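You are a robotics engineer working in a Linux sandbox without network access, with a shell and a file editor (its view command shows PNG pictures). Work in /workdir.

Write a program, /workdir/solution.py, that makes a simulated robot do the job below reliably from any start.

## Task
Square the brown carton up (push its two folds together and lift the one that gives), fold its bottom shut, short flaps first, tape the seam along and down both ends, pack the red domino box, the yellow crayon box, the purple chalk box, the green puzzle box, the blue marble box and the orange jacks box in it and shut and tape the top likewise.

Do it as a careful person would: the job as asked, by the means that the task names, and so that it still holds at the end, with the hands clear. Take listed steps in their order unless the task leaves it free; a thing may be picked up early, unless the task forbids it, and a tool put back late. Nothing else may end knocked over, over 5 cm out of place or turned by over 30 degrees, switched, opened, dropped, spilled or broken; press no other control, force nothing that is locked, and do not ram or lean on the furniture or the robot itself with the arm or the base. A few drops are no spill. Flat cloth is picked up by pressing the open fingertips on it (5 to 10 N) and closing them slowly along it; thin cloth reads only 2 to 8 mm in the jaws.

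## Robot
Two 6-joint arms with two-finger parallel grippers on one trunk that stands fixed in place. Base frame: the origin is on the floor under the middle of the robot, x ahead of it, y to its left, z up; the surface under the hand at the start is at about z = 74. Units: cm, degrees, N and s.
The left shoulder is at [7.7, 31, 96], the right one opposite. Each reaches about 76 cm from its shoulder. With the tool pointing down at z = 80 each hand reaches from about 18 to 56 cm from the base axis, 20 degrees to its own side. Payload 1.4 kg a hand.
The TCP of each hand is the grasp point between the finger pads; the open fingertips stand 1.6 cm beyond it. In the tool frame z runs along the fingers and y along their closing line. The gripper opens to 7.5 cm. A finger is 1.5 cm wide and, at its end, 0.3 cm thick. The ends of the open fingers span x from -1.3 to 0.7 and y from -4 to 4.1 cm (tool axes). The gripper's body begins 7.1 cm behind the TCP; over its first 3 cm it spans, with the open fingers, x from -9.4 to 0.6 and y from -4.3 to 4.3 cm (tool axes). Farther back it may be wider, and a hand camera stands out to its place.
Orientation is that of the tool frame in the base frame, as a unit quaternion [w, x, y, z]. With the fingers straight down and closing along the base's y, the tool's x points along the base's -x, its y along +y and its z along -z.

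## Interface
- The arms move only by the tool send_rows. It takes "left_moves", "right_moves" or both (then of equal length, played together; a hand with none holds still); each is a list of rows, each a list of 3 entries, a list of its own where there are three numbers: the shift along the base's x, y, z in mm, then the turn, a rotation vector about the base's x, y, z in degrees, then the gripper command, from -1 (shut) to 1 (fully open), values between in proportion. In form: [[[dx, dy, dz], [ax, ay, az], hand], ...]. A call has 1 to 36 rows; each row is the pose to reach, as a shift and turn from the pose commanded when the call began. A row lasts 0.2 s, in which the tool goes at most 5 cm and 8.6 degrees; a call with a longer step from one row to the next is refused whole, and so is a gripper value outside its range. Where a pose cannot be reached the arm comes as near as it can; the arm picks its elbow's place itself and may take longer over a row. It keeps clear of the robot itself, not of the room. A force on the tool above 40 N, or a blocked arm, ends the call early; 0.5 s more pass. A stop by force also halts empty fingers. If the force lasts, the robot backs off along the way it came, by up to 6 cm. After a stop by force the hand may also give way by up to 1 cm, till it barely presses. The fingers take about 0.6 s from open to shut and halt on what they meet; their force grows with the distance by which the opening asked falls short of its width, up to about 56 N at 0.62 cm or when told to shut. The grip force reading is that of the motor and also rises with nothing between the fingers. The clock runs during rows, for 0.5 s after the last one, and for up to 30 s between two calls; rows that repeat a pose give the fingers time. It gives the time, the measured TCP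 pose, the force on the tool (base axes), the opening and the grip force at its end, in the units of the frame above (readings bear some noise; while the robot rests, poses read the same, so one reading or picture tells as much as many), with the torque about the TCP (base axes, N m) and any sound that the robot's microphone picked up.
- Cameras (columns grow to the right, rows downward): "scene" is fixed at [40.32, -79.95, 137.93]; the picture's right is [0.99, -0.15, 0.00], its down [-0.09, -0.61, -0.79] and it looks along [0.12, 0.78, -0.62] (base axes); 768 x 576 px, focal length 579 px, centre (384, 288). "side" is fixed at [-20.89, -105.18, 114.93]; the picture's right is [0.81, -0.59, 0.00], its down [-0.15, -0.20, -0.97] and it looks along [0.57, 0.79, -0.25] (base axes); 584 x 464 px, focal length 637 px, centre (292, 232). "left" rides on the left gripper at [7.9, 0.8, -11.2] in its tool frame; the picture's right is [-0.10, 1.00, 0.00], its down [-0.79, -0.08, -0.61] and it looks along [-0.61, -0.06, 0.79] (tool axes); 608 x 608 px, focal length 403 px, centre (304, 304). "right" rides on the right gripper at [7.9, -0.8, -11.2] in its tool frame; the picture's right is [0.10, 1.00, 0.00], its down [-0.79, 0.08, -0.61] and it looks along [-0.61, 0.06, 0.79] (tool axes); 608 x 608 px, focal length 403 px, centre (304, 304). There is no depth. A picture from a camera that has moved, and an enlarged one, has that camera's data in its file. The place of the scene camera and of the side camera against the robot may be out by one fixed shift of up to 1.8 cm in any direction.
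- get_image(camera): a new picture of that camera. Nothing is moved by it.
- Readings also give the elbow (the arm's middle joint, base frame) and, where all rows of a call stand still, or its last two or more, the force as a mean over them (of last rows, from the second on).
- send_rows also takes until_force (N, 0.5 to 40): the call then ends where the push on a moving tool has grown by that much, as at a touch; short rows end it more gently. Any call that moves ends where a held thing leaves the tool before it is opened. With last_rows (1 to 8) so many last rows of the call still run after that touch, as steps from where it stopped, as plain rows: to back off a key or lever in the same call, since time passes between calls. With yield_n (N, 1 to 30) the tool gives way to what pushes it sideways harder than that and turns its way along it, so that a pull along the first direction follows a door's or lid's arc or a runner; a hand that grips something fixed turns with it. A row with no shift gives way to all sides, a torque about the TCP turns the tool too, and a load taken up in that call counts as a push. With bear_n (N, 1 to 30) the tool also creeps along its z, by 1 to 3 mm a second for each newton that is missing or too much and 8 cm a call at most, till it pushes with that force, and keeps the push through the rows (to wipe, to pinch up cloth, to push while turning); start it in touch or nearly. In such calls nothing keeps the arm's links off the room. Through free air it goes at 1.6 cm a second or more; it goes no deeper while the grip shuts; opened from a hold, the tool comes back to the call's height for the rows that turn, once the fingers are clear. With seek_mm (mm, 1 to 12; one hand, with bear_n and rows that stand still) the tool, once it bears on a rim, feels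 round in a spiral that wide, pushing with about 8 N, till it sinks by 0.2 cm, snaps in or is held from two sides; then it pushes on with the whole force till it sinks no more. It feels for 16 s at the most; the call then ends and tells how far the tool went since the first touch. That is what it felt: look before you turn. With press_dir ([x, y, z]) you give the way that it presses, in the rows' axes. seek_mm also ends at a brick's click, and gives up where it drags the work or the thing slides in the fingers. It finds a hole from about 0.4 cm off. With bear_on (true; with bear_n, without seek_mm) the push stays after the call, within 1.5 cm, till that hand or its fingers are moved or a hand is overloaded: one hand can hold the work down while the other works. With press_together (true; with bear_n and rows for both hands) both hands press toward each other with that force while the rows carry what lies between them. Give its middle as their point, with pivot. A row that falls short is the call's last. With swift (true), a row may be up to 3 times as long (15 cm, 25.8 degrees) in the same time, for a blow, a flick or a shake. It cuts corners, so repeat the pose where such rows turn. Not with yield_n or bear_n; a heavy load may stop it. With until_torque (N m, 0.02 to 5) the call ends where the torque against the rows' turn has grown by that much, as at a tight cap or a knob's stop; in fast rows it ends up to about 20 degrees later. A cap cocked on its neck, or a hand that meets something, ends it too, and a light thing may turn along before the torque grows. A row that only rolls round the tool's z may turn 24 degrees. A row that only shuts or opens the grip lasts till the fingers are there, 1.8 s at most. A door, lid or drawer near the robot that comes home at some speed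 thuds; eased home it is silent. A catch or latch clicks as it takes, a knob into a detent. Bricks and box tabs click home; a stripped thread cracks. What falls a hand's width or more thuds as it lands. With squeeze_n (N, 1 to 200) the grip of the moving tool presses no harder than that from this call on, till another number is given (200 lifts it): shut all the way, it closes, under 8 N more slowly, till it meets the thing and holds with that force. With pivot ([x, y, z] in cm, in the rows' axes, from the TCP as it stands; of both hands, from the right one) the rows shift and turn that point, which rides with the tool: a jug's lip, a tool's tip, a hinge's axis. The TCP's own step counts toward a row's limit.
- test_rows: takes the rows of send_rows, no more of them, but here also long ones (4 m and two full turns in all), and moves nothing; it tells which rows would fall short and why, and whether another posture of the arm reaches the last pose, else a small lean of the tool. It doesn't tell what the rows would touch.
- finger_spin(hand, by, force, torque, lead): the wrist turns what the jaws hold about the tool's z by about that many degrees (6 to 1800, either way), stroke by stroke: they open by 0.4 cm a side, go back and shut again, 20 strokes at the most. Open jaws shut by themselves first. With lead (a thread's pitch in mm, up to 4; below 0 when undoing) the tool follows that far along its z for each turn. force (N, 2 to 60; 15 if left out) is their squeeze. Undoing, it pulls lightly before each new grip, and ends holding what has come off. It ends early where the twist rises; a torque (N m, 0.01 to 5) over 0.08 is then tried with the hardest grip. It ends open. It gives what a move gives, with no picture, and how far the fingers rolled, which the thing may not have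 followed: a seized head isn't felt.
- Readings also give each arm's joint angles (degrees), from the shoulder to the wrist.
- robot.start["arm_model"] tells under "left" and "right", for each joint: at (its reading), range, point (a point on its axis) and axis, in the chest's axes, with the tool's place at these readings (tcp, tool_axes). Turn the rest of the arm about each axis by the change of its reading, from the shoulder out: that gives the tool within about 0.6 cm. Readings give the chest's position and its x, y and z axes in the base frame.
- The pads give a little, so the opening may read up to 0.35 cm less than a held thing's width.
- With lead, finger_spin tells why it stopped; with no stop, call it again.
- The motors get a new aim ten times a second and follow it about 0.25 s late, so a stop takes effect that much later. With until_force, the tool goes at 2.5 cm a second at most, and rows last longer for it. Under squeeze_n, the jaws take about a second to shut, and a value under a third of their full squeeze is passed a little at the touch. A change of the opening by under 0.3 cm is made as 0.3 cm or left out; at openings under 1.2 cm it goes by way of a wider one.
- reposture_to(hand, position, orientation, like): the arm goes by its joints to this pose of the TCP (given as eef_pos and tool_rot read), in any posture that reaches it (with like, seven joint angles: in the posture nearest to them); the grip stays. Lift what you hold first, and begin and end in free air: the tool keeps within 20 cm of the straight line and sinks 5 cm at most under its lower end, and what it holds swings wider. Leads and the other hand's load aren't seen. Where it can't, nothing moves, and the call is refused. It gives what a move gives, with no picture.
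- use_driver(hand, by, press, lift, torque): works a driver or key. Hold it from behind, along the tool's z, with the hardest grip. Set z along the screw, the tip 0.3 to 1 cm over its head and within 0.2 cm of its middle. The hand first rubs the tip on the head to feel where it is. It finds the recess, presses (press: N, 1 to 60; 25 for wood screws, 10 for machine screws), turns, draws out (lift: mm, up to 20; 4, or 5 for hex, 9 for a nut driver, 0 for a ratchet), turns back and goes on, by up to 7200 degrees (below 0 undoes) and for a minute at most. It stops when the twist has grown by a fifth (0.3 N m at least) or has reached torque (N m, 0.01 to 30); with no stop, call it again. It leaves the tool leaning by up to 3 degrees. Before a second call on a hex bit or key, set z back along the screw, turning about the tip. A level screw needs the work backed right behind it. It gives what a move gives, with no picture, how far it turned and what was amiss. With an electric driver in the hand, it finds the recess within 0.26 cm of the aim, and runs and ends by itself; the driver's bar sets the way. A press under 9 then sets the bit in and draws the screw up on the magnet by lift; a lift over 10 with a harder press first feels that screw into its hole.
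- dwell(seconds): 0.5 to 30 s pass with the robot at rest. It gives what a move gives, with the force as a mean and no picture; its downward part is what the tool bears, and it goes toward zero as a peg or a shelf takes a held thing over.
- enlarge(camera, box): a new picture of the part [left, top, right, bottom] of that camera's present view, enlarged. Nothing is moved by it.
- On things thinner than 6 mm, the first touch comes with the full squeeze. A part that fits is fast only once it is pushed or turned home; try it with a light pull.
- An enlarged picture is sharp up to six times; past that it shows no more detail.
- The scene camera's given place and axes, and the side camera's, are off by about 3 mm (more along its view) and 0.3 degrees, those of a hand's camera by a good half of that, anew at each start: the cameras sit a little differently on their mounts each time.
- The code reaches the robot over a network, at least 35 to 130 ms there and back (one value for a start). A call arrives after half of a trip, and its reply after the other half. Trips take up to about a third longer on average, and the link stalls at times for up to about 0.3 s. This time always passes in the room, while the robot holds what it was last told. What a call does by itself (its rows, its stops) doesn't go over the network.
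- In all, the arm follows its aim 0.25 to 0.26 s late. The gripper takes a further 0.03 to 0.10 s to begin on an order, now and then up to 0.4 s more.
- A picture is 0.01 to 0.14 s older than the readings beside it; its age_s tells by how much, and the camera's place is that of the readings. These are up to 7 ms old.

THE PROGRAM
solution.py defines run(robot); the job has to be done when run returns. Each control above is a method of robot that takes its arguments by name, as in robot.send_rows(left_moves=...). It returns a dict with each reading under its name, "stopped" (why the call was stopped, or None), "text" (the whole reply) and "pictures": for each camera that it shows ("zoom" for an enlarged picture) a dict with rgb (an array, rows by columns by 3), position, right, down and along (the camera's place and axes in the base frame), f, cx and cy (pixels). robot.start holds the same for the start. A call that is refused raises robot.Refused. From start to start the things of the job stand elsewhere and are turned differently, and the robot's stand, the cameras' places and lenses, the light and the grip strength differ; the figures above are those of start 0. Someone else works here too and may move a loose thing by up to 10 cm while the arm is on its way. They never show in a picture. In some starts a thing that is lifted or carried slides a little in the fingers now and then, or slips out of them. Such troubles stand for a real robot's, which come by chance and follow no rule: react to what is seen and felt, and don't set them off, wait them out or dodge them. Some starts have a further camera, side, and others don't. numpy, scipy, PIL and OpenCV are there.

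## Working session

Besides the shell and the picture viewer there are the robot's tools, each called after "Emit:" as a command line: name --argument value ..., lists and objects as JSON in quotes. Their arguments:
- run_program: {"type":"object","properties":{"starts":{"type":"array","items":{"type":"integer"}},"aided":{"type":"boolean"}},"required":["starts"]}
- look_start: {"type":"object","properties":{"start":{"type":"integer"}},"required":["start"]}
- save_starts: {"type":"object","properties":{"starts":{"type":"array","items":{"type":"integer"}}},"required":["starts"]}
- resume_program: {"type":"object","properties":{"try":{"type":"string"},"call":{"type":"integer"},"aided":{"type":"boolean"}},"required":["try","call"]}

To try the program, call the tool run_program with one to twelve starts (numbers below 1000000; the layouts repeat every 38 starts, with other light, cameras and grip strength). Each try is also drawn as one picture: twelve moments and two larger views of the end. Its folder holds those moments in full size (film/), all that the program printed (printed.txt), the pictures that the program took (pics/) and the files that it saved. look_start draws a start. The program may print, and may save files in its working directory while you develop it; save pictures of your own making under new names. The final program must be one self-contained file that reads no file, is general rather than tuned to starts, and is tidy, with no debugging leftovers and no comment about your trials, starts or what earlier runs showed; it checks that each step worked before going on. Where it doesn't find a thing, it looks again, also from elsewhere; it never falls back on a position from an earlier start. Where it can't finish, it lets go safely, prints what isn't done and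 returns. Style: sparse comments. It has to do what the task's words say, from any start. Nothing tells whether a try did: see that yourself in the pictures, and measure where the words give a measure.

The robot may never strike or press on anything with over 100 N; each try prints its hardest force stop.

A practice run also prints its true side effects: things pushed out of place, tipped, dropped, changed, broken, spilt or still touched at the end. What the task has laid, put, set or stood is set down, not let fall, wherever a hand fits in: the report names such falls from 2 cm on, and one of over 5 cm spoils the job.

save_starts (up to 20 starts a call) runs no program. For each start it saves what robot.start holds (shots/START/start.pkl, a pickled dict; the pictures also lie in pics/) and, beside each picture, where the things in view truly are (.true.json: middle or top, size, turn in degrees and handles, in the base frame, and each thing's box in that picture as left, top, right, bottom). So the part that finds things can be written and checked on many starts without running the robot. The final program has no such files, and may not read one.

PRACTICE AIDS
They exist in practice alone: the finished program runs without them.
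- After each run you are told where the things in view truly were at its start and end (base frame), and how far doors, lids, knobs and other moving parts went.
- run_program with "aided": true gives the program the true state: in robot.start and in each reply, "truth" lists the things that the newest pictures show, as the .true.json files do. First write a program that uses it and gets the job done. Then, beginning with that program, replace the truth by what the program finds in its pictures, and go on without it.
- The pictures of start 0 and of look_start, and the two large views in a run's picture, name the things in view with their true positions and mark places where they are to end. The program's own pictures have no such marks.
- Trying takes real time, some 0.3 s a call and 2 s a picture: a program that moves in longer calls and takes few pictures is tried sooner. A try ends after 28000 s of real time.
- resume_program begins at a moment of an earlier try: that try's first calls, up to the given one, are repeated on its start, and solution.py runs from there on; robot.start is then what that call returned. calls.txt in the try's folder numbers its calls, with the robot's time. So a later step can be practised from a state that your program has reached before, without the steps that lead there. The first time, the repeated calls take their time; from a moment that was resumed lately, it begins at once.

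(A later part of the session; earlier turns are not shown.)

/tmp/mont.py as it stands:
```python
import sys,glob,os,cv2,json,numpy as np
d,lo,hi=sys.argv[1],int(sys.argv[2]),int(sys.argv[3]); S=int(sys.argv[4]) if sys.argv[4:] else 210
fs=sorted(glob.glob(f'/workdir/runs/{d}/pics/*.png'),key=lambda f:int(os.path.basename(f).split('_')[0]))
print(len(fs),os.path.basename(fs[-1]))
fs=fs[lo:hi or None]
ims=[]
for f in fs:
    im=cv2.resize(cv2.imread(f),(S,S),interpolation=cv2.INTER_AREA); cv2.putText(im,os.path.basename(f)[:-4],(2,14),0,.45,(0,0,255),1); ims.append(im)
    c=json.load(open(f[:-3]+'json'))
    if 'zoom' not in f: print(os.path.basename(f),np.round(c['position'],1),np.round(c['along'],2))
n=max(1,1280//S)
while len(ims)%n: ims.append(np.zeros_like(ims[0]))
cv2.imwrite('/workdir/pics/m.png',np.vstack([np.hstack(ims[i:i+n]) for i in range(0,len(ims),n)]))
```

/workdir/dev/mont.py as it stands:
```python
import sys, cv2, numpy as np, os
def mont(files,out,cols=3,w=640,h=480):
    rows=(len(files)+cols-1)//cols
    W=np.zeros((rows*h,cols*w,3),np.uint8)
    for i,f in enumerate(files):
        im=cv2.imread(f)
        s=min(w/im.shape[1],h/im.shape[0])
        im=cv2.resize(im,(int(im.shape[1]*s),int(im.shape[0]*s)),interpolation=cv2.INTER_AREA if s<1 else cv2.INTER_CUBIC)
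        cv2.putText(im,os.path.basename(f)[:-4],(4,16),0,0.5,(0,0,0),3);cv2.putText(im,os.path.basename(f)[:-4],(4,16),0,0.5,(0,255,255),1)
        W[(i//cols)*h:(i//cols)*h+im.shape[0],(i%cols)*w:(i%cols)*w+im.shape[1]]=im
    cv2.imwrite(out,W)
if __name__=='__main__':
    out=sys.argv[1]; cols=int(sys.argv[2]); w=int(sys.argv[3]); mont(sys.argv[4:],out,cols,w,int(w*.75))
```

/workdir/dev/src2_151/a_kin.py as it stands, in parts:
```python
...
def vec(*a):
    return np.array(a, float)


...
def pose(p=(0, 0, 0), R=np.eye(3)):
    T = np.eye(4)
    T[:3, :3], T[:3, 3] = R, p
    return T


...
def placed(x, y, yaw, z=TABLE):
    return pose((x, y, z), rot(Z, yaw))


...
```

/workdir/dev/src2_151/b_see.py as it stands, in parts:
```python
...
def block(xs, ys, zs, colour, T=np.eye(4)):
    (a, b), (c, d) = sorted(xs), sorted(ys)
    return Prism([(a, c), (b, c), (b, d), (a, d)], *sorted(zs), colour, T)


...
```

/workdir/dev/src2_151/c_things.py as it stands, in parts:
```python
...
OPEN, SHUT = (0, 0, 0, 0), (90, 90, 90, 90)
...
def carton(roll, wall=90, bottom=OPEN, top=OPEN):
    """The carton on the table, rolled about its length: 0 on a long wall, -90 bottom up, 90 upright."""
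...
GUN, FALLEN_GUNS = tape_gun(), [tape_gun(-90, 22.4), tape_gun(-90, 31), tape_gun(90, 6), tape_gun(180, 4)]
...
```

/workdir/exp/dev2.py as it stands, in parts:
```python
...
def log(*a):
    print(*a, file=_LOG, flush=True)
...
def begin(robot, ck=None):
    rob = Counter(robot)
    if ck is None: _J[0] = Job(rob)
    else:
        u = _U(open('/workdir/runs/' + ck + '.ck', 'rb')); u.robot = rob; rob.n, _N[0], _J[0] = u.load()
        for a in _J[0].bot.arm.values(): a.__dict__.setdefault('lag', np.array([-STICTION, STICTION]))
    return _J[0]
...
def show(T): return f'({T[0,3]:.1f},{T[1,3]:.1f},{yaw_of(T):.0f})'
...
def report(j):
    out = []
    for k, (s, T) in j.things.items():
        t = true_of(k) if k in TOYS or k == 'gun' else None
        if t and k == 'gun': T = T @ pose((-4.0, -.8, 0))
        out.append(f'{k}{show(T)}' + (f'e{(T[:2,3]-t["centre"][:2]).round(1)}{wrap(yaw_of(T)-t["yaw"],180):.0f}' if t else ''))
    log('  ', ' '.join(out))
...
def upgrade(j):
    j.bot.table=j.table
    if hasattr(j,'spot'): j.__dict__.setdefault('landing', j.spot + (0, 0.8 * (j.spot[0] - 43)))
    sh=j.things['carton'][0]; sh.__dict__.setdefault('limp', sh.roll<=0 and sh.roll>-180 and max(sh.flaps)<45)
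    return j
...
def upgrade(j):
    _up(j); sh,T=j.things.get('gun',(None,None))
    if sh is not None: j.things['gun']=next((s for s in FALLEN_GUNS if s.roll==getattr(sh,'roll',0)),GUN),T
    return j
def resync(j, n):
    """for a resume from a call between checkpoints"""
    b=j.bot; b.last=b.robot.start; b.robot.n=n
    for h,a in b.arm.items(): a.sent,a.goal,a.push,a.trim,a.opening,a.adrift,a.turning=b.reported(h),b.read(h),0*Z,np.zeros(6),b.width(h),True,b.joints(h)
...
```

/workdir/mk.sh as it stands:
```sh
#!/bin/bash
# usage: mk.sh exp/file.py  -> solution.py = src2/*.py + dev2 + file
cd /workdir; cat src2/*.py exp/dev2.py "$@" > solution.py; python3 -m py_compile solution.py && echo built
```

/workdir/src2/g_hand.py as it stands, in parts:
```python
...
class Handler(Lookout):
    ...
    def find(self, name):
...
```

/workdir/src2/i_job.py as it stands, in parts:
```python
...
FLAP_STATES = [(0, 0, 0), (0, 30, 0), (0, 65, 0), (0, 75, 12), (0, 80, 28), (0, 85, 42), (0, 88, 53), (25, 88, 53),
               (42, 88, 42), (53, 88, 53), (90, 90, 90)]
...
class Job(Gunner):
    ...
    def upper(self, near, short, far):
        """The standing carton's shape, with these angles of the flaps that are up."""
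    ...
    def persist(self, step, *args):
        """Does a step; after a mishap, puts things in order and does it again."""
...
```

Emit:
run_program --starts '[110,117]' --aided true

```text
start 110: the program ran to its end; ended at 261 s after 160 calls; force stops 0; side effects: none; picture: runs/152_start110/film.png
truly, at the start (base frame, cm): brown carton middle [43.6, -15.3, 74.2], turned -93.0 degrees; red domino box middle [33.1, 4.8, 75.7], turned -121.0 degrees; brown carton inside top [39.7, -15.1, 81.8], turned -93.0 degrees; yellow crayon box middle [59.0, 6.5, 75.1], turned 13.0 degrees; purple chalk box middle [47.9, 6.7, 75.3], turned -111.0 degrees; green puzzle box middle [39.4, 20.4, 75.8], turned 97.0 degrees; blue marble box middle [30.3, 19.4, 75.8], turned -144.0 degrees; orange jacks box middle [53.2, 23.8, 75.5], turned 31.0 degrees; brown carton back bottom flap middle [34.4, -29.8, 75.1], turned to 0.0 degrees (shut 90.0, open 0.0); brown carton front bottom flap middle [35.2, -14.9, 74.2], turned to 0.0 degrees (shut 90.0, open 0.0); brown carton left bottom flap middle [35.8, -11.4, 74.8], turned to 0.0 degrees (shut 90.0, open 0.0); brown carton back wall middle [42.8, -30.3, 75.1], turned to 178.0 degrees (shut 90.0, open 0.0); brown carton left wall middle [43.8, -11.8, 74.8], turned to 2.0 degrees (shut 90.0, open 0.0); brown carton right bottom flap middle [34.6, -33.4, 74.4], turned to -0.0 degrees (shut 90.0, open 0.0); brown carton right wall middle [42.6, -33.8, 74.4], turned to 2.0 degrees (shut 90.0, open 0.0); brown carton back top flap middle [51.2, -30.8, 75.1], turned to 0.0 degrees (shut 90.0, open 0.0)
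truly, at the end (base frame, cm): brown carton middle [43.6, -15.3, 74.2], turned -93.0 degrees; red domino box middle [33.1, 4.8, 75.7], turned -121.0 degrees; brown carton inside top [39.7, -15.1, 81.8], turned -93.0 degrees; yellow crayon box middle [59.0, 6.5, 75.1], turned 13.0 degrees; purple chalk box middle [47.9, 6.7, 75.3], turned -111.0 degrees; green puzzle box middle [39.4, 20.4, 75.8], turned 97.0 degrees; blue marble box middle [30.3, 19.4, 75.8], turned -144.0 degrees; orange jacks box middle [53.2, 23.8, 75.5], turned 31.0 degrees; red tape gun middle [55.3, -60.7, 76.9], turned 30.0 degrees; brown carton right top flap middle [50.6, -34.3, 74.4], turned to -0.0 degrees (shut 90.0, open 0.0); brown carton right wall middle [42.6, -33.8, 74.4], turned to 2.0 degrees (shut 90.0, open 0.0); brown carton back top flap middle [51.2, -30.8, 75.1], turned to 0.0 degrees (shut 90.0, open 0.0); brown carton back wall middle [42.8, -30.3, 75.1], turned to 178.0 degrees (shut 90.0, open 0.0); brown carton right bottom flap middle [34.6, -33.4, 74.4], turned to -0.0 degrees (shut 90.0, open 0.0); brown carton back bottom flap middle [34.4, -29.8, 75.1], turned to 0.0 degrees (shut 90.0, open 0.0); brown carton front top flap middle [52.0, -15.8, 74.2], turned to 0.0 degrees (shut 90.0, open 0.0)
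truly, parts that move: brown carton back bottom flap turns from 90 (shut) to 0 (open) degrees: 0 at the start, 0 to 0 on the way, 0 at the end; brown carton front bottom flap turns from 90 (shut) to 0 (open) degrees: 0 at the start, 0 to 0 on the way, 0 at the end; brown carton left bottom flap turns from 90 (shut) to 0 (open) degrees: 0 at the start, 0 to 0 on the way, 0 at the end; brown carton back wall turns from 90 (shut) to 0 (open) degrees: 178 at the start, 178 to 178 on the way, 178 at the end; brown carton left wall turns from 90 (shut) to 0 (open) degrees: 2 at the start, 2 to 2 on the way, 2 at the end; brown carton right bottom flap turns from 90 (shut) to 0 (open) degrees: -0 at the start, -0 to -0 on the way, -0 at the end; brown carton right wall turns from 90 (shut) to 0 (open) degrees: 2 at the start, 2 to 2 on the way, 2 at the end; brown carton back top flap turns from 90 (shut) to 0 (open) degrees: 0 at the start, 0 to 0 on the way, 0 at the end

start 117: the program ran to its end; ended at 105 s after 70 calls; force stops 0; side effects: none; picture: runs/152_start117/film.png
truly, at the start (base frame, cm): brown carton middle [38.5, -9.5, 74.2], turned -90.0 degrees; red domino box middle [23.6, 7.3, 75.7], turned 71.0 degrees; brown carton inside top [34.5, -9.5, 81.8], turned -90.0 degrees; yellow crayon box middle [57.1, 17.6, 75.1], turned 79.0 degrees; purple chalk box middle [36.5, 6.6, 75.3], turned 33.0 degrees; green puzzle box middle [40.7, 22.1, 75.8], turned 7.0 degrees; blue marble box middle [44.9, 32.4, 75.8], turned 15.0 degrees; orange jacks box middle [54.2, 28.5, 75.5], turned 30.0 degrees; brown carton front bottom flap middle [30.1, -9.5, 74.2], turned to 0.0 degrees (shut 90.0, open 0.0); brown carton left bottom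 flap middle [30.5, -6.0, 74.8], turned to 0.0 degrees (shut 90.0, open 0.0); brown carton left wall middle [38.5, -6.0, 74.8], turned to 2.0 degrees (shut 90.0, open 0.0); brown carton back bottom flap middle [30.1, -24.5, 75.1], turned to 0.0 degrees (shut 90.0, open 0.0); brown carton back wall middle [38.5, -24.5, 75.1], turned to 178.0 degrees (shut 90.0, open 0.0); brown carton right bottom flap middle [30.5, -28.0, 74.4], turned to -0.0 degrees (shut 90.0, open 0.0); brown carton right wall middle [38.5, -28.0, 74.4], turned to 2.0 degrees (shut 90.0, open 0.0); brown carton left top flap middle [46.5, -6.0, 74.8], turned to 0.0 degrees (shut 90.0, open 0.0)
truly, at the end (base frame, cm): brown carton middle [38.5, -9.5, 74.2], turned -90.0 degrees; red domino box middle [23.6, 7.3, 75.7], turned 71.0 degrees; brown carton inside top [34.5, -9.5, 81.8], turned -90.0 degrees; yellow crayon box middle [57.1, 17.6, 75.1], turned 79.0 degrees; purple chalk box middle [36.5, 6.6, 75.3], turned 33.0 degrees; green puzzle box middle [40.7, 22.1, 75.8], turned 7.0 degrees; blue marble box middle [44.9, 32.4, 75.8], turned 15.0 degrees; orange jacks box middle [54.2, 28.5, 75.5], turned 30.0 degrees; red tape gun middle [39.4, -51.1, 76.9], turned 10.0 degrees; brown carton right bottom flap middle [30.5, -28.0, 74.4], turned to -0.0 degrees (shut 90.0, open 0.0); brown carton right wall middle [38.5, -28.0, 74.4], turned to 2.0 degrees (shut 90.0, open 0.0); brown carton left bottom flap middle [30.5, -6.0, 74.8], turned to 0.0 degrees (shut 90.0, open 0.0); brown carton back bottom flap middle [30.1, -24.5, 75.1], turned to 0.0 degrees (shut 90.0, open 0.0); brown carton back wall middle [38.5, -24.5, 75.1], turned to 178.0 degrees (shut 90.0, open 0.0); brown carton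 left wall middle [38.5, -6.0, 74.8], turned to 2.0 degrees (shut 90.0, open 0.0); brown carton right top flap middle [46.5, -28.0, 74.4], turned to -0.0 degrees (shut 90.0, open 0.0)
truly, parts that move: brown carton front bottom flap turns from 90 (shut) to 0 (open) degrees: 0 at the start, 0 to 0 on the way, 0 at the end; brown carton left bottom flap turns from 90 (shut) to 0 (open) degrees: 0 at the start, 0 to 0 on the way, 0 at the end; brown carton left wall turns from 90 (shut) to 0 (open) degrees: 2 at the start, 2 to 2 on the way, 2 at the end; brown carton back bottom flap turns from 90 (shut) to 0 (open) degrees: 0 at the start, 0 to 0 on the way, 0 at the end; brown carton back wall turns from 90 (shut) to 0 (open) degrees: 178 at the start, 178 to 178 on the way, 178 at the end; brown carton right bottom flap turns from 90 (shut) to 0 (open) degrees: -0 at the start, -0 to -0 on the way, -0 at the end; brown carton right wall turns from 90 (shut) to 0 (open) degrees: 2 at the start, 2 to 2 on the way, 2 at the end; brown carton left top flap turns from 90 (shut) to 0 (open) degrees: 0 at the start, 0 to 0 on the way, 0 at the end
```

```bash
cd /workdir; cut -c1-200 runs/152_start110/log.txt | grep -v "^  see\|^  cal"; grep CHECK runs/152_start117/log.txt; python /tmp/mont.py 151_start117 68 104 | tail -36 | cut -c1-60 | head -40; awk '$2>640 && $2<800 {printf "%s:%d:%s ",$1,$2,substr($4,1,4)}' runs/151_start117/calls.txt
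```

```text
  found carton 0 (42.4,-22.9,-93) None
CHECKPOINT cal call 55 t 79.2 real 57
CHECKPOINT survey call 69 t 98.9 real 76
   carton(42.7,-22.8,-93) sign(65.7,-19.5,-15) gun(53.9,-60.8,29)e[-0.8 -0.7]2 red(32.5,4.9,58)e[-0.6  0.1]-1 yellow(58.5,6.5,14)e[-0.5 -0. ]1 purple(46.9,7.2,68)e[-1.   0.5]-1 green(38.9,20.4,97)e[-0
home (53.9,-60.8,29)
  close (58.0,-56.8,27) 144 0.58 0.28 0.18 True True
  close (58.3,-56.6,29) 122 0.63 0.17 0.29 True False
  found gun 0 (57.1,-58.2,29) ([54.7, -60.1, 76.9], 27.0, 0)
  close (58.0,-56.6,27) 144 0.61 0.24 0.19 True False
  found gun 0 (57.1,-58.3,29) ([54.7, -60.1, 76.9], 27.0, 0)
  close (58.5,-57.1,25) 142 0.54 0.27 0.19 True False
  found gun 0 (52.5,-61.5,26) ([50.0, -63.2, 76.9], 24.0, 0)
   carton(42.7,-22.8,-93) sign(65.7,-19.5,-15) red(32.5,4.9,58)e[-0.6  0.1]-1 yellow(58.5,6.5,14)e[-0.5 -0. ]1 purple(46.9,7.2,68)e[-1.   0.5]-1 green(38.9,20.4,97)e[-0.5  0. ]-0 blue(29.3,19.7,35)e[-
off (np.float64(5.712912518045755), np.float64(3.063393256525737))
  close (53.4,-60.1,23) 143 0.5 0.25 0.18 True False
  found gun 0 (52.5,-61.5,26) ([50.0, -63.2, 76.9], 24.0, 0)
  close (54.0,-60.4,21) 138 0.52 0.22 0.2 True False
  found gun 0 (57.6,-58.7,31) ([55.3, -60.7, 76.9], 30.0, 0)
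   carton(42.7,-22.8,-93) sign(65.7,-19.5,-15) red(32.5,4.9,58)e[-0.6  0.1]-1 yellow(58.5,6.5,14)e[-0.5 -0. ]1 purple(46.9,7.2,68)e[-1.   0.5]-1 green(38.9,20.4,97)e[-0.5  0. ]-0 blue(29.3,19.7,35)e[-
DONE
CHECKPOINT cal call 56 t 86.1 real 61
CHECKPOINT survey call 70 t 105.2 real 81
163 880_zoom.png
453_left.png [44.8  7.9 93. ] [ 0.55 -0.83 -0.06]
455_right.png [ 33.1 -26.8 103.3] [ 0.18  0.38 -0.91]
478_left.png [53.9 11.5 90.8] [-0.02 -0.99  0.14]
480_right.png [ 19.8 -27.5  97.6] [ 0.87  0.19 -0.45]
502_left.png [ 34.7   8.2 102. ] [ 0.56 -0.41 -0.72]
504_right.png [ 32.5 -34.8 100.5] [ 0.62  0.46 -0.64]
521_right.png [ 41.1 -59.5  97. ] [-0.32 -0.21 -0.92]
533_left.png [ 44.3   8.6 103.3] [-0.07 -0.98 -0.2 ]
553_left.png [ 25.    8.6 114.7] [ 0.54 -0.67 -0.51]
557_right.png [ 23.1 -32.4 114.6] [ 0.59  0.62 -0.51]
562_right.png [ 41.5 -40.   90.3] [ 0.51 -0.74 -0.43]
616_right.png [ 52.9 -41.5  89.1] [ 0.51 -0.78 -0.37]
623_right.png [ 52.5 -41.7  89.2] [ 0.5  -0.78 -0.38]
631_right.png [ 52.8 -41.5  89.4] [ 0.51 -0.78 -0.37]
638_right.png [ 52.4 -41.7  89.3] [ 0.51 -0.77 -0.39]
649_left.png [ 25.2   8.5 114.7] [ 0.53 -0.68 -0.52]
652_right.png [ 22.8 -32.3 114.4] [ 0.58  0.62 -0.52]
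440:641:send 441:642:send 442:643:send 443:644:send 444:645:send 445:646:send 446:649:send 447:652:send 448:656:send 449:656:enla 450:657:send 451:660:send 452:664:send 453:664:enla 454:665:dwel 455:665:get_ 456:666:dwel 457:666:get_ 458:668:send 459:669:send 460:671:send 461:672:send 462:673:send 463:674:send 464:676:send 465:678:send 466:681:send 467:685:send 468:685:enla 469:687:send 470:693:send 471:694:send 472:695:dwel 473:695:get_ 474:696:send 475:697:send 476:698:send 477:699:send 478:701:send 479:704:send 480:706:send 481:707:send 482:710:send 483:710:enla 484:711:dwel 485:712:get_ 486:713:send 487:714:send 488:716:send 489:722:send 490:723:send 491:725:send 492:726:send 493:727:send 494:729:send 495:731:send 496:733:send 497:734:repo 498:737:send 499:738:enla 500:745:send 501:745:enla 502:749:send 503:750:dwel 504:750:get_ 505:751:repo 506:755:send 507:756:dwel 508:756:get_ 509:759:send 510:763:send 511:764:send 512:765:dwel 513:765:get_ 514:767:send 515:768:send 516:769:send 517:770:send 518:772:send 519:773:send 520:775:send 521:777:send 522:784:send 523:785:send 524:786:send 525:787:send 526:789:send 527:790:send 528:791:send 529:793:send 530:795:send 531:797:send 
```

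View /workdir/pics/m.png

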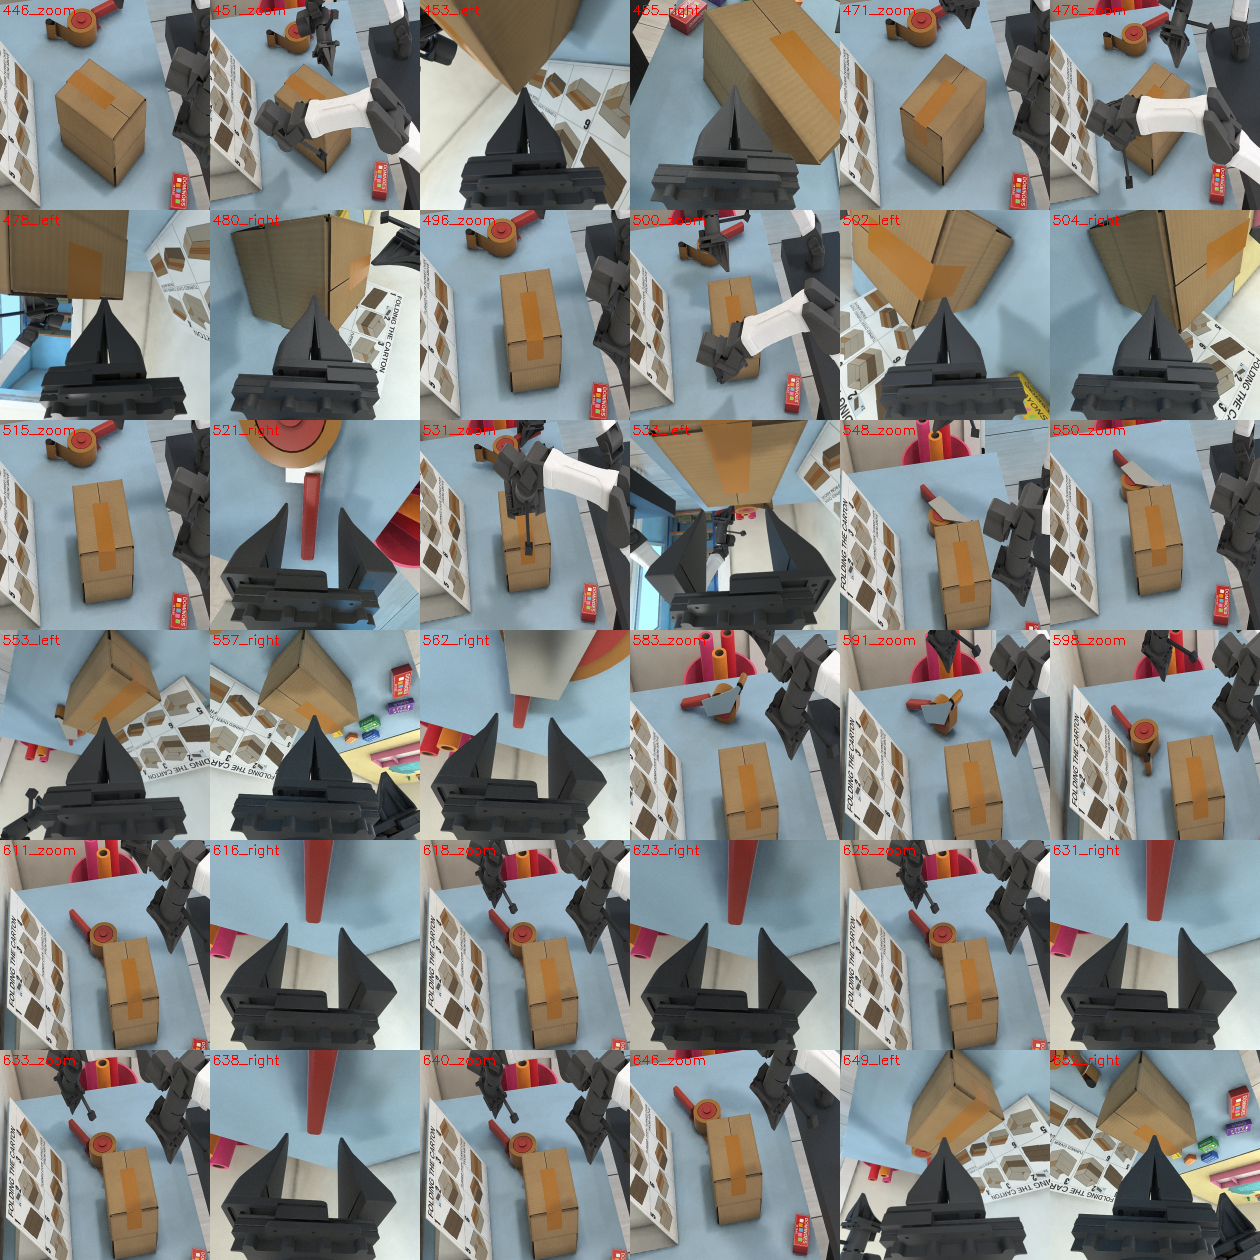

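```bash
cd /workdir && awk '$1>548 && $1<570 {printf "%s:%d:%s ",$1,$2,substr($4,1,4)}' runs/151_start117/calls.txt; cat > exp/gh.py <<'E'
def main(robot):
    j=upgrade(begin(robot,'152_start117/survey')); resync(j,560)
    j.things['purple']=j.things['purple'][0],placed(27,19.7,-20)
    j.spot=vec(43,-13); j.landing=j.spot
    j.things['carton']=j.upper(90,90,90),placed(43.3,-13,-90)
    sh=carton(-90,90,(90,90,90,90),OPEN); sh.flaps=(90,90,90); j.things['carton']=sh,placed(43.3,-13,-90)
    j.zones=[block((-17, 20), (-14.5, 16), (-1, 9), None, placed(*j.spot, -90))]
    j.flap_states=FLAP_STATES[6:]
    j.things['gun']=GUN,placed(52.5,-43.7,120)@pose((4,.8,0))
    j.find('gun')
    j.persist(j.stage_gun); report(j)
    j.persist(j.return_gun); report(j); log('DONE')
_loc=locate
def locate(views,shape,*a):
    s=_loc(views,shape,*a)
    if shape is GUN and sys._getframe(1).f_code.co_name=='take': log('  close',show(s.T),s.count,round(s.share,2),round(s.score,2),round(s.doubt,2),s.fair,s.sure)
    return s
E
./mk.sh exp/gh.py
```

```text
549:849:send 550:851:send 551:852:send 552:853:send 553:856:send 554:857:send 555:858:send 556:860:send 557:861:send 558:865:send 559:865:enla 560:873:send 561:877:send 562:878:send 563:879:dwel 564:879:get_ 565:880:send 566:880:enla 567:889:send 568:890:send 569:891:send built
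```

Emit:
resume_program --try "151_start117" --call 558 --aided true

```text
start 117: the program ran to its end; ended at 963 s after 55 calls; force stops 1, the hardest at 40 N; side effects: none; picture: runs/153_start117/film.png
truly, at the start (base frame, cm): brown carton middle [38.5, -9.5, 74.2], turned -90.0 degrees; red domino box middle [23.6, 7.3, 75.7], turned 71.0 degrees; brown carton inside top [34.5, -9.5, 81.8], turned -90.0 degrees; yellow crayon box middle [57.1, 17.6, 75.1], turned 79.0 degrees; purple chalk box middle [36.5, 6.6, 75.3], turned 33.0 degrees; green puzzle box middle [40.7, 22.1, 75.8], turned 7.0 degrees; blue marble box middle [44.9, 32.4, 75.8], turned 15.0 degrees; orange jacks box middle [54.2, 28.5, 75.5], turned 30.0 degrees; brown carton front bottom flap middle [30.1, -9.5, 74.2], turned to 0.0 degrees (shut 90.0, open 0.0); brown carton left bottom flap middle [30.5, -6.0, 74.8], turned to 0.0 degrees (shut 90.0, open 0.0); brown carton left wall middle [38.5, -6.0, 74.8], turned to 2.0 degrees (shut 90.0, open 0.0); brown carton back bottom flap middle [30.1, -24.5, 75.1], turned to 0.0 degrees (shut 90.0, open 0.0); brown carton back wall middle [38.5, -24.5, 75.1], turned to 178.0 degrees (shut 90.0, open 0.0); brown carton right bottom flap middle [30.5, -28.0, 74.4], turned to -0.0 degrees (shut 90.0, open 0.0); brown carton right wall middle [38.5, -28.0, 74.4], turned to 2.0 degrees (shut 90.0, open 0.0); brown carton left top flap middle [46.5, -6.0, 74.8], turned to 0.0 degrees (shut 90.0, open 0.0)
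truly, at the end (base frame, cm): brown carton middle [50.9, -12.9, 86.1], turned 90.0 degrees; red domino box middle [23.6, 7.3, 75.7], turned 71.0 degrees; brown carton inside top [43.3, -13.0, 90.1], turned 90.0 degrees; yellow crayon box middle [57.1, 17.6, 75.1], turned 79.0 degrees; purple chalk box middle [27.0, 19.7, 75.3], turned -20.0 degrees; green puzzle box middle [40.7, 22.1, 75.8], turned 7.0 degrees; blue marble box middle [44.9, 32.4, 75.8], turned 15.0 degrees; orange jacks box middle [54.2, 28.5, 75.5], turned 30.0 degrees; red tape gun middle [39.7, -51.5, 76.9], turned 9.0 degrees; brown carton right bottom flap middle [43.2, -5.6, 90.3], turned to 90.1 degrees (shut 90.0, open 0.0); brown carton back bottom flap middle [39.4, -12.9, 90.7], turned to 90.4 degrees (shut 90.0, open 0.0); brown carton right wall middle [43.2, -1.8, 86.1], turned to 89.6 degrees (shut 90.0, open 0.0); brown carton back wall middle [35.6, -12.9, 86.1], turned to 90.4 degrees (shut 90.0, open 0.0); brown carton front bottom flap middle [47.1, -13.0, 90.7], turned to 90.3 degrees (shut 90.0, open 0.0); brown carton left bottom flap middle [43.3, -20.3, 90.3], turned to 90.1 degrees (shut 90.0, open 0.0); brown carton right top flap middle [43.2, -1.8, 78.1], turned to 0.0 degrees (shut 90.0, open 0.0)
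truly, parts that move: brown carton front bottom flap turns from 90 (shut) to 0 (open) degrees: 0 at the start, -1.4 to 90.4 on the way, 90.3 at the end; brown carton left bottom flap turns from 90 (shut) to 0 (open) degrees: 0 at the start, 0 to 122.6 on the way, 90.1 at the end; brown carton left wall turns from 90 (shut) to 0 (open) degrees: 2 at the start, 2 to 135 on the way, 89.6 at the end; brown carton back bottom flap turns from 90 (shut) to 0 (open) degrees: 0 at the start, -0.1 to 90.4 on the way, 90.4 at the end; brown carton back wall turns from 90 (shut) to 0 (open) degrees: 178 at the start, 45 to 178 on the way, 90.4 at the end; brown carton right bottom flap turns from 90 (shut) to 0 (open) degrees: -0 at the start, -0 to 122.1 on the way, 90.1 at the end; brown carton right wall turns from 90 (shut) to 0 (open) degrees: 2 at the start, 2 to 135 on the way, 89.6 at the end; brown carton left top flap turns from 90 (shut) to 0 (open) degrees: 0 at the start, 0 to 1.4 on the way, 1.4 at the end
```

```bash
cd /workdir; cut -c1-200 runs/153_start117/log.txt | grep -v "^  see\|^  cal"; cut -c1-130 runs/153_start117/trace.txt | head -50
```

```text
  found gun 0 (50.0,-40.7,119) None
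  close (50.4,-42.5,120) 50 0.84 1.06 0.67 False False
  found gun 0 (50.0,-40.7,119) ([52.5, -43.7, 76.9], 120.0, 0)
  close (49.9,-41.3,121) 47 0.91 1.07 0.27 True True
  found gun 0 (48.9,-46.5,33) ([46.2, -49.6, 76.9], 33.0, 0)
   carton(43.3,-13.0,-90) sign(65.0,-19.4,0) red(23.7,7.5,71)e[0.1 0.2]0 yellow(57.3,17.9,80)e[0.2 0.3]1 purple(27.0,19.7,-20)e[0. 0.]0 green(40.8,22.3,6)e[0.1 0.2]-1 blue(45.0,32.6,15)e[0.1 0.2]-0 or
  close (49.0,-47.0,32) 89 0.82 0.69 0.18 True True
   carton(43.3,-13.0,-90) sign(65.0,-19.4,0) red(23.7,7.5,71)e[0.1 0.2]0 yellow(57.3,17.9,80)e[0.2 0.3]1 purple(27.0,19.7,-20)e[0. 0.]0 green(40.8,22.3,6)e[0.1 0.2]-1 blue(45.0,32.6,15)e[0.1 0.2]-0 or
DONE
561 shut:875>jaws:870 l [ 32.8  -0.7 105.4] e[0. 0. 0.] r0 w0.0 r [ 33.8 -37.3 100.8] e[-0.  0.  0.] r0 w0.0
563 take:1337>jaws:870 r [ 33.8 -37.3 100.8] e[-0.1  0.   0. ] r0 w5.54
565 take:1339>travel:939 r [ 59.  -50.3  82.9] e[0.1 0.3 0.3] r0 w5.54
566 take:1340>settle:844 r [ 59.2 -50.8  83. ] e[ 0.3 -0.3  0.4] r1 w5.54
569 shut:875>jaws:870 l [ 32.8  -0.7 105.4] e[ 0.  0. -0.] r0 w0.0 r [ 59.3 -50.8  83. ] e[ 0.4 -0.3  0.4] r1 w0.0
571 take:1337>jaws:870 r [ 59.3 -50.8  82.9] e[ 0.4 -0.3  0.3] r1 w5.5
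572 take:1339>travel:939 r [ 59.3 -50.8  82.9] e[ 0.5 -0.2  0.3] r1 w5.5
573 take:1340>settle:844 r [ 58.7 -50.2  82.4] e[-0.2  0.3 -0.2] r0 w5.5
576 move_gun:1724>take:1356 r [ 58.9 -51.3  78.2] e[-0.5  0.3 -0.7] r1 w5.5
577 take:1357>settle:844 r [ 59.8 -51.7  79.2] e[ 0.3 -0.1  0.3] r1 w5.5
578 take:1357>settle:844 r [ 59.6 -51.6  78.8] e[ 0.1 -0.  -0.1] r0 w5.5
579 move_gun:1724>take:1358 r [ 60.1 -52.3  75.4] e[0.2 0.  0.3] r1 w5.5
580 take:1359>settle:844 r [ 60.3 -52.4  75.5] e[ 0.3 -0.   0.4] r1 w5.5
581 take:1359>settle:844 r [ 60.  -52.3  75. ] e[ 0.1  0.  -0.1] r0 w5.5
582 take:1361>jaws:870 r [ 60.  -52.4  75. ] e[ 0.1 -0.  -0.1] r0 w2.18
583 move_gun:1724>take:1366 r [ 59.5 -52.1  77.1] e[-0.5  0.2 -1.4] r2 w2.18
584 put:1405>travel:939 r [ 37.8 -56.9  80.6] e[ 1.1 -0.   1.2] r4 w2.18
585 put:1406>release:1378 r [ 38.2 -57.1  77.5] e[ 1.5 -0.2  1. ] r4 w2.18
586 put:1406>release:1380 r [ 38.2 -57.2  76. ] e[ 1.5 -0.3  1.1] r4 w2.18
587 put:1406>release:1382 r [ 38.  -57.2  75.2] e[ 1.3 -0.3  0.2] r4 w2.18 p[-0. -0. -1.]
588 put:1406>release:1383 r [ 37.9 -57.1  75.1] e[ 1.3 -0.3  0.2] r4 w2.18
589 release:1384>jaws:870 r [ 37.2 -57.5  74.9] e[ 0.5 -0.6 -0. ] r2 w5.5
590 move_gun:1725>put:1407 r [ 38.6 -55.7  82.4] e[ 0.5  0.2 -0.1] r0 w5.5
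593 shut:875>jaws:870 l [ 32.8  -0.7 105.3] e[-0.  -0.  -0.1] r0 w0.0 r [ 38.6 -55.7  82.4] e[ 0.5  0.2 -0.1] r0 w0.0
595 take:1337>jaws:870 r [ 38.7 -55.7  82.5] e[0.6 0.2 0. ] r0 w5.5
596 take:1339>travel:939 r [ 40.7 -55.4  82.4] e[-0.1  0.1 -0.4] r1 w5.5
597 take:1340>settle:844 r [ 40.9 -55.4  82.7] e[ 0.1 -0.  -0. ] r0 w5.5
600 move_gun:1724>take:1356 r [ 41.2 -55.7  79.2] e[ 0.1 -0.1  0.4] r1 w5.5
601 take:1357>settle:844 r [ 41.3 -55.6  79.1] e[ 0.2 -0.1  0.3] r1 w5.5
602 take:1357>settle:844 r [ 40.9 -55.4  78.8] e[-0.2  0.1 -0.1] r1 w5.5
603 take:1357>settle:844 r [ 40.9 -55.4  78.7] e[-0.1  0.1 -0.1] r0 w5.5
604 move_gun:1724>take:1358 r [ 41.4 -55.3  74.8] e[-0.  -0.1 -0.1] r0 w5.5
605 take:1361>jaws:870 r [ 41.4 -55.3  74.8] e[-0.  -0.  -0.1] r0 w2.18
606 move_gun:1724>take:1366 r [ 41.3 -55.   77.9] e[-0.1  0.2 -0.5] r0 w2.18
607 put:1405>travel:939 r [ 32.8 -54.3  79.4] e[0.1 0.2 0.1] r0 w2.18
608 put:1406>release:1378 r [ 32.9 -54.5  76.2] e[ 0.1 -0.  -0.1] r0 w2.18
609 put:1406>release:1380 r [ 33.  -54.6  75. ] e[ 0.3 -0.2  0.2] r1 w2.18
610 put:1406>release:1382 r [ 32.7 -54.6  74.7] e[-0.  -0.2 -0.1] r0 w2.18 p[-0. -0. -1.]
611 put:1406>release:1383 r [ 32.7 -54.6  74.7] e[-0.  -0.2 -0.1] r0 w2.18
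612 release:1384>jaws:870 r [ 32.7 -54.6  74.7] e[ 0.  -0.1 -0. ] r0 w5.5
613 move_gun:1725>put:1407 r [ 32.1 -54.6  82.5] e[ 0.2 -0.  -0.1] r0 w5.5
```

```bash
cd /workdir && cat src2/*.py > solution.py && cp solution.py dev/clean_154.py && awk 'length>120' solution.py; python -m pyflakes solution.py; python dev/sheet.py 151 111 112 114 115 116 && cp pics/sheet.png pics/sheetA.png && python dev/sheet.py 151 118 119 120 121
```

```text
/workdir/runs/151_start111 19
/workdir/runs/151_start112 22
/workdir/runs/151_start114 19
/workdir/runs/151_start115 28
/workdir/runs/151_start116 17
/workdir/runs/151_start118 17
/workdir/runs/151_start119 20
/workdir/runs/151_start120 19
/workdir/runs/151_start121 20
python3.13: No module named pyflakes
```

View /workdir/pics/sheetA.png

```text
read_image /workdir/pics/sheetA.png failed: ret.returncode=1, ret.stderr=b'convert: the picture is 5573x950 pixels; each side may be at most 4096\n'
```

View /workdir/pics/sheet.png

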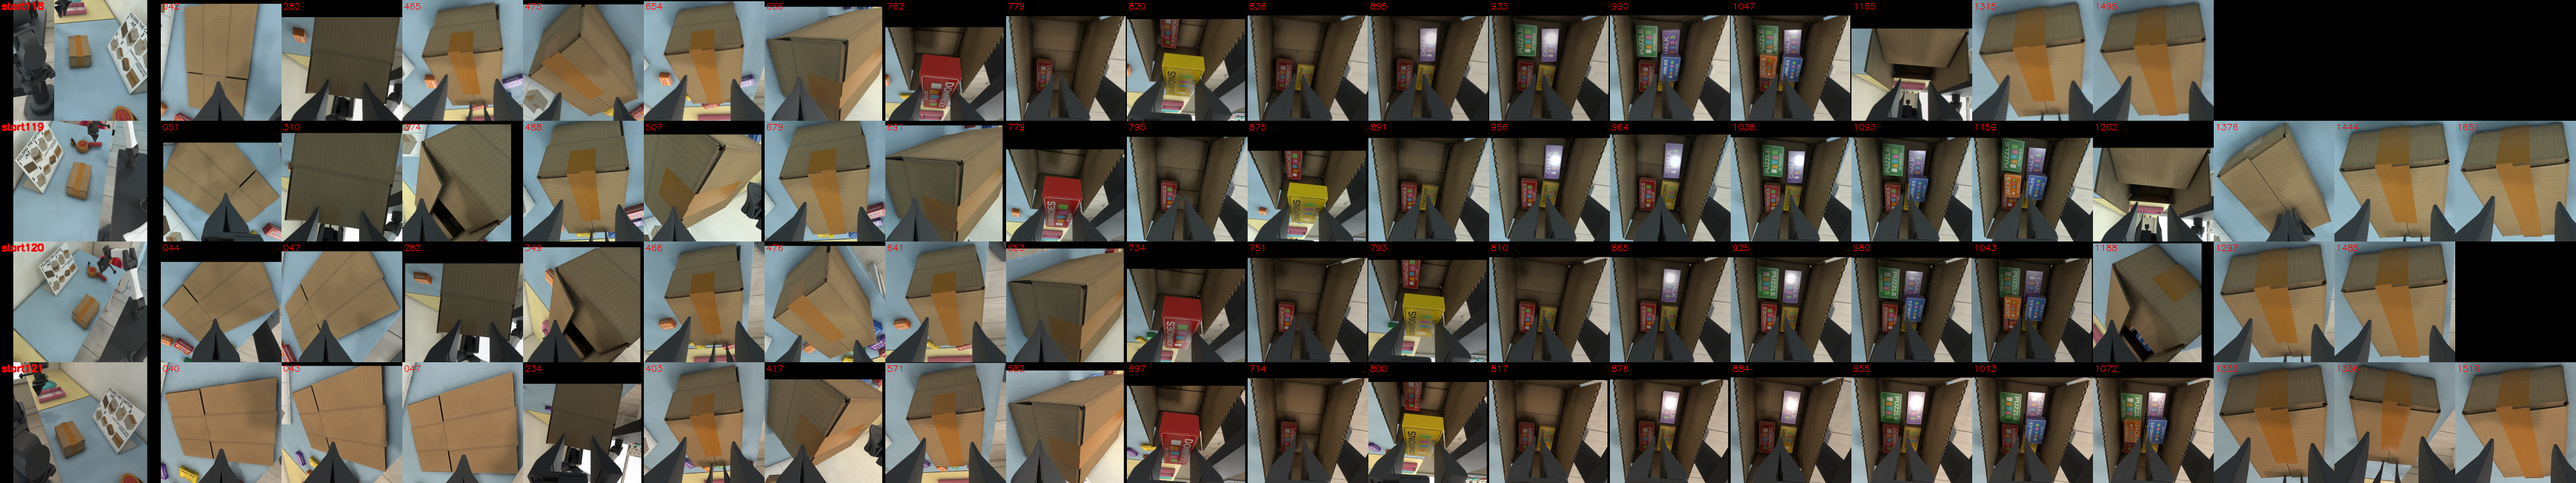

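Emit:
run_program --starts '[122,123,124,125,126,127,128,129,130,131,132,133]'

```text
start 122: the program ran to its end; ended at 2353 s after 1479 calls; force stops 0; side effects: none; picture: runs/154_start122/film.png
truly, at the start (base frame, cm): brown carton middle [43.2, -19.4, 74.2], turned -92.0 degrees; red domino box middle [41.5, 15.8, 75.7], turned -13.0 degrees; brown carton inside top [39.2, -19.3, 81.8], turned -92.0 degrees; yellow crayon box middle [42.1, 4.5, 75.1], turned 111.0 degrees; purple chalk box middle [69.0, 16.5, 75.3], turned -173.0 degrees; green puzzle box middle [57.2, 28.9, 75.8], turned 40.0 degrees; blue marble box middle [37.2, 27.4, 75.8], turned -57.0 degrees; orange jacks box middle [59.5, 2.6, 75.5], turned -144.0 degrees; brown carton left bottom flap middle [35.3, -15.7, 74.8], turned to 0.0 degrees (shut 90.0, open 0.0); pink gift tray middle [50.0, 62.8, 76.5], turned -90.0 degrees; brown carton front bottom flap middle [34.8, -19.1, 74.2], turned to 0.0 degrees (shut 90.0, open 0.0); brown carton left wall middle [43.3, -15.9, 74.8], turned to 2.0 degrees (shut 90.0, open 0.0); brown carton back bottom flap middle [34.3, -34.1, 75.1], turned to 0.0 degrees (shut 90.0, open 0.0); brown carton left top flap middle [51.3, -16.2, 74.8], turned to 0.0 degrees (shut 90.0, open 0.0); brown carton front top flap middle [51.6, -19.7, 74.2], turned to 0.0 degrees (shut 90.0, open 0.0); brown carton right bottom flap middle [34.6, -37.7, 74.4], turned to -0.0 degrees (shut 90.0, open 0.0)
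truly, at the end (base frame, cm): brown carton middle [51.5, -13.5, 78.7], turned -92.0 degrees; red domino box middle [40.1, -17.8, 76.4], turned -93.0 degrees; brown carton inside top [43.8, -13.2, 74.8], turned -92.0 degrees; yellow crayon box middle [46.7, -18.5, 75.8], turned 84.0 degrees; purple chalk box middle [46.9, -8.2, 76.1], turned -92.0 degrees; green puzzle box middle [40.4, -7.0, 76.5], turned 89.0 degrees; blue marble box middle [47.2, -13.7, 78.9], turned 89.0 degrees; orange jacks box middle [40.9, -12.8, 79.7], turned 89.0 degrees; brown carton left top flap middle [43.9, -5.5, 82.9], turned to 90.0 degrees (shut 90.0, open 0.0); brown carton left wall middle [44.3, -1.7, 78.7], turned to 92.4 degrees (shut 90.0, open 0.0); brown carton back top flap middle [40.0, -12.4, 83.3], turned to 90.2 degrees (shut 90.0, open 0.0); brown carton back wall middle [36.2, -12.3, 78.7], turned to 87.6 degrees (shut 90.0, open 0.0); brown carton left bottom flap middle [43.9, -5.5, 74.5], turned to 89.7 degrees (shut 90.0, open 0.0); brown carton front top flap middle [47.7, -13.4, 83.3], turned to 90.3 degrees (shut 90.0, open 0.0); brown carton back bottom flap middle [40.0, -12.4, 74.2], turned to 90.0 degrees (shut 90.0, open 0.0); brown carton right top flap middle [43.7, -20.3, 82.9], turned to 90.0 degrees (shut 90.0, open 0.0)
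truly, parts that move: brown carton left bottom flap turns from 90 (shut) to 0 (open) degrees: 0 at the start, 0 to 122.9 on the way, 89.7 at the end; brown carton front bottom flap turns from 90 (shut) to 0 (open) degrees: 0 at the start, -1.3 to 90.3 on the way, 90 at the end; brown carton left wall turns from 90 (shut) to 0 (open) degrees: 2 at the start, 2 to 135 on the way, 92.4 at the end; brown carton back bottom flap turns from 90 (shut) to 0 (open) degrees: 0 at the start, -0.3 to 90.3 on the way, 90 at the end; brown carton left top flap turns from 90 (shut) to 0 (open) degrees: 0 at the start, 0 to 126.1 on the way, 90 at the end; brown carton front top flap turns from 90 (shut) to 0 (open) degrees: 0 at the start, -11.1 to 90.3 on the way, 90.3 at the end; brown carton right bottom flap turns from 90 (shut) to 0 (open) degrees: -0 at the start, -0 to 123.8 on the way, 89.7 at the end; brown carton right wall turns from 90 (shut) to 0 (open) degrees: 2 at the start, 2 to 135 on the way, 92.4 at the end
The carton is packed and taped.

start 123: the program ran to its end; ended at 2200 s after 1436 calls; force stops 0; side effects: none; picture: runs/154_start123/film.png
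truly, at the start (base frame, cm): brown carton middle [48.2, -12.2, 74.2], turned -53.0 degrees; red domino box middle [52.5, 27.1, 75.7], turned 47.0 degrees; brown carton inside top [45.0, -14.6, 81.8], turned -53.0 degrees; yellow crayon box middle [38.6, 11.5, 75.1], turned -11.0 degrees; purple chalk box middle [58.5, 10.4, 75.3], turned -74.0 degrees; green puzzle box middle [68.8, 21.4, 75.8], turned 58.0 degrees; blue marble box middle [46.6, 37.4, 75.8], turned -7.0 degrees; orange jacks box middle [69.0, 33.3, 75.5], turned 161.0 degrees; brown carton left bottom flap middle [39.7, -14.2, 74.8], turned to 0.0 degrees (shut 90.0, open 0.0); pink gift tray middle [50.0, 67.8, 76.5], turned -90.0 degrees; brown carton front bottom flap middle [41.5, -17.3, 74.2], turned to 0.0 degrees (shut 90.0, open 0.0); brown carton left wall middle [46.1, -9.4, 74.8], turned to 2.0 degrees (shut 90.0, open 0.0); brown carton left top flap middle [52.4, -4.6, 74.8], turned to 0.0 degrees (shut 90.0, open 0.0); brown carton front top flap middle [54.9, -7.1, 74.2], turned to 0.0 degrees (shut 90.0, open 0.0); brown carton back bottom flap middle [50.6, -29.2, 75.1], turned to 0.0 degrees (shut 90.0, open 0.0); brown carton back wall middle [57.3, -24.1, 75.1], turned to 178.0 degrees (shut 90.0, open 0.0)
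truly, at the end (base frame, cm): brown carton middle [50.3, -13.8, 78.7], turned -92.0 degrees; red domino box middle [39.2, -17.9, 76.4], turned -95.0 degrees; brown carton inside top [42.7, -13.6, 74.8], turned -92.0 degrees; yellow crayon box middle [45.9, -18.1, 75.8], turned -95.0 degrees; purple chalk box middle [45.7, -8.5, 76.1], turned 90.0 degrees; green puzzle box middle [39.3, -7.4, 76.5], turned 87.0 degrees; blue marble box middle [46.1, -14.2, 78.9], turned 90.0 degrees; orange jacks box middle [39.8, -13.7, 79.7], turned -90.0 degrees; brown carton left top flap middle [42.8, -5.9, 82.9], turned to 90.0 degrees (shut 90.0, open 0.0); brown carton left wall middle [43.1, -2.1, 78.7], turned to 92.4 degrees (shut 90.0, open 0.0); brown carton back top flap middle [38.8, -12.8, 83.3], turned to 90.3 degrees (shut 90.0, open 0.0); brown carton back wall middle [35.0, -12.6, 78.7], turned to 87.6 degrees (shut 90.0, open 0.0); brown carton left bottom flap middle [42.8, -5.9, 74.5], turned to 89.7 degrees (shut 90.0, open 0.0); brown carton front top flap middle [46.5, -13.7, 83.3], turned to 90.3 degrees (shut 90.0, open 0.0); brown carton back bottom flap middle [38.8, -12.8, 74.2], turned to 90.0 degrees (shut 90.0, open 0.0); brown carton right top flap middle [42.6, -20.6, 82.9], turned to 90.0 degrees (shut 90.0, open 0.0)
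truly, parts that move: brown carton left bottom flap turns from 90 (shut) to 0 (open) degrees: 0 at the start, 0 to 122.1 on the way, 89.7 at the end; brown carton front bottom flap turns from 90 (shut) to 0 (open) degrees: 0 at the start, -1.5 to 90.5 on the way, 90 at the end; brown carton left wall turns from 90 (shut) to 0 (open) degrees: 2 at the start, 2 to 135 on the way, 92.4 at the end; brown carton left top flap turns from 90 (shut) to 0 (open) degrees: 0 at the start, 0 to 126.2 on the way, 90 at the end; brown carton front top flap turns from 90 (shut) to 0 (open) degrees: 0 at the start, -12.6 to 90.3 on the way, 90.3 at the end; brown carton back bottom flap turns from 90 (shut) to 0 (open) degrees: 0 at the start, -0.4 to 90.3 on the way, 90 at the end; brown carton back wall turns from 90 (shut) to 0 (open) degrees: 178 at the start, 45 to 178 on the way, 87.6 at the end; brown carton back top flap turns from 90 (shut) to 0 (open) degrees: 0 at the start, -11.5 to 90.3 on the way, 90.3 at the end
The carton is packed and taped.

start 124: the program ran to its end; ended at 2463 s after 1594 calls; force stops 0; side effects: none; picture: runs/154_start124/film.png
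truly, at the start (base frame, cm): brown carton middle [44.2, -12.1, 74.2], turned -74.0 degrees; red domino box middle [39.0, 6.7, 75.7], turned 146.0 degrees; brown carton inside top [40.4, -13.2, 81.8], turned -74.0 degrees; yellow crayon box middle [51.2, 10.5, 75.1], turned -100.0 degrees; purple chalk box middle [56.8, 25.6, 75.3], turned -149.0 degrees; green puzzle box middle [43.6, 28.1, 75.8], turned 171.0 degrees; blue marble box middle [35.6, 19.6, 75.8], turned 163.0 degrees; orange jacks box middle [64.5, 8.5, 75.5], turned -84.0 degrees; brown carton front bottom flap middle [36.1, -14.4, 74.2], turned to 0.0 degrees (shut 90.0, open 0.0); brown carton left bottom flap middle [35.5, -10.9, 74.8], turned to 0.0 degrees (shut 90.0, open 0.0); brown carton left wall middle [43.2, -8.7, 74.8], turned to 2.0 degrees (shut 90.0, open 0.0); brown carton back bottom flap middle [40.3, -28.8, 75.1], turned to 0.0 degrees (shut 90.0, open 0.0); brown carton back wall middle [48.3, -26.5, 75.1], turned to 178.0 degrees (shut 90.0, open 0.0); pink gift tray middle [45.0, 62.8, 76.5], turned -90.0 degrees; brown carton right bottom flap middle [41.6, -32.1, 74.4], turned to -0.0 degrees (shut 90.0, open 0.0); brown carton left top flap middle [50.9, -6.5, 74.8], turned to 0.0 degrees (shut 90.0, open 0.0)
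truly, at the end (base frame, cm): brown carton middle [50.0, -12.9, 78.7], turned -89.0 degrees; red domino box middle [39.1, -17.8, 76.4], turned -91.0 degrees; brown carton inside top [42.3, -13.1, 74.8], turned -89.0 degrees; yellow crayon box middle [45.7, -18.3, 75.8], turned 88.0 degrees; purple chalk box middle [45.2, -8.1, 76.1], turned -90.0 degrees; green puzzle box middle [38.6, -7.2, 76.5], turned 91.0 degrees; blue marble box middle [45.7, -13.6, 78.9], turned -86.0 degrees; orange jacks box middle [38.8, -13.4, 79.7], turned 91.0 degrees; brown carton back top flap middle [38.4, -12.7, 83.3], turned to 90.1 degrees (shut 90.0, open 0.0); brown carton back wall middle [34.6, -12.7, 78.7], turned to 88.3 degrees (shut 90.0, open 0.0); brown carton right top flap middle [42.5, -20.2, 82.9], turned to 90.0 degrees (shut 90.0, open 0.0); brown carton left top flap middle [42.0, -5.5, 82.9], turned to 90.0 degrees (shut 90.0, open 0.0); brown carton left wall middle [42.1, -1.7, 78.7], turned to 91.7 degrees (shut 90.0, open 0.0); brown carton right wall middle [42.5, -24.0, 78.7], turned to 91.7 degrees (shut 90.0, open 0.0); brown carton front top flap middle [46.1, -13.0, 83.3], turned to 90.3 degrees (shut 90.0, open 0.0); brown carton back bottom flap middle [38.4, -12.7, 74.2], turned to 90.0 degrees (shut 90.0, open 0.0)
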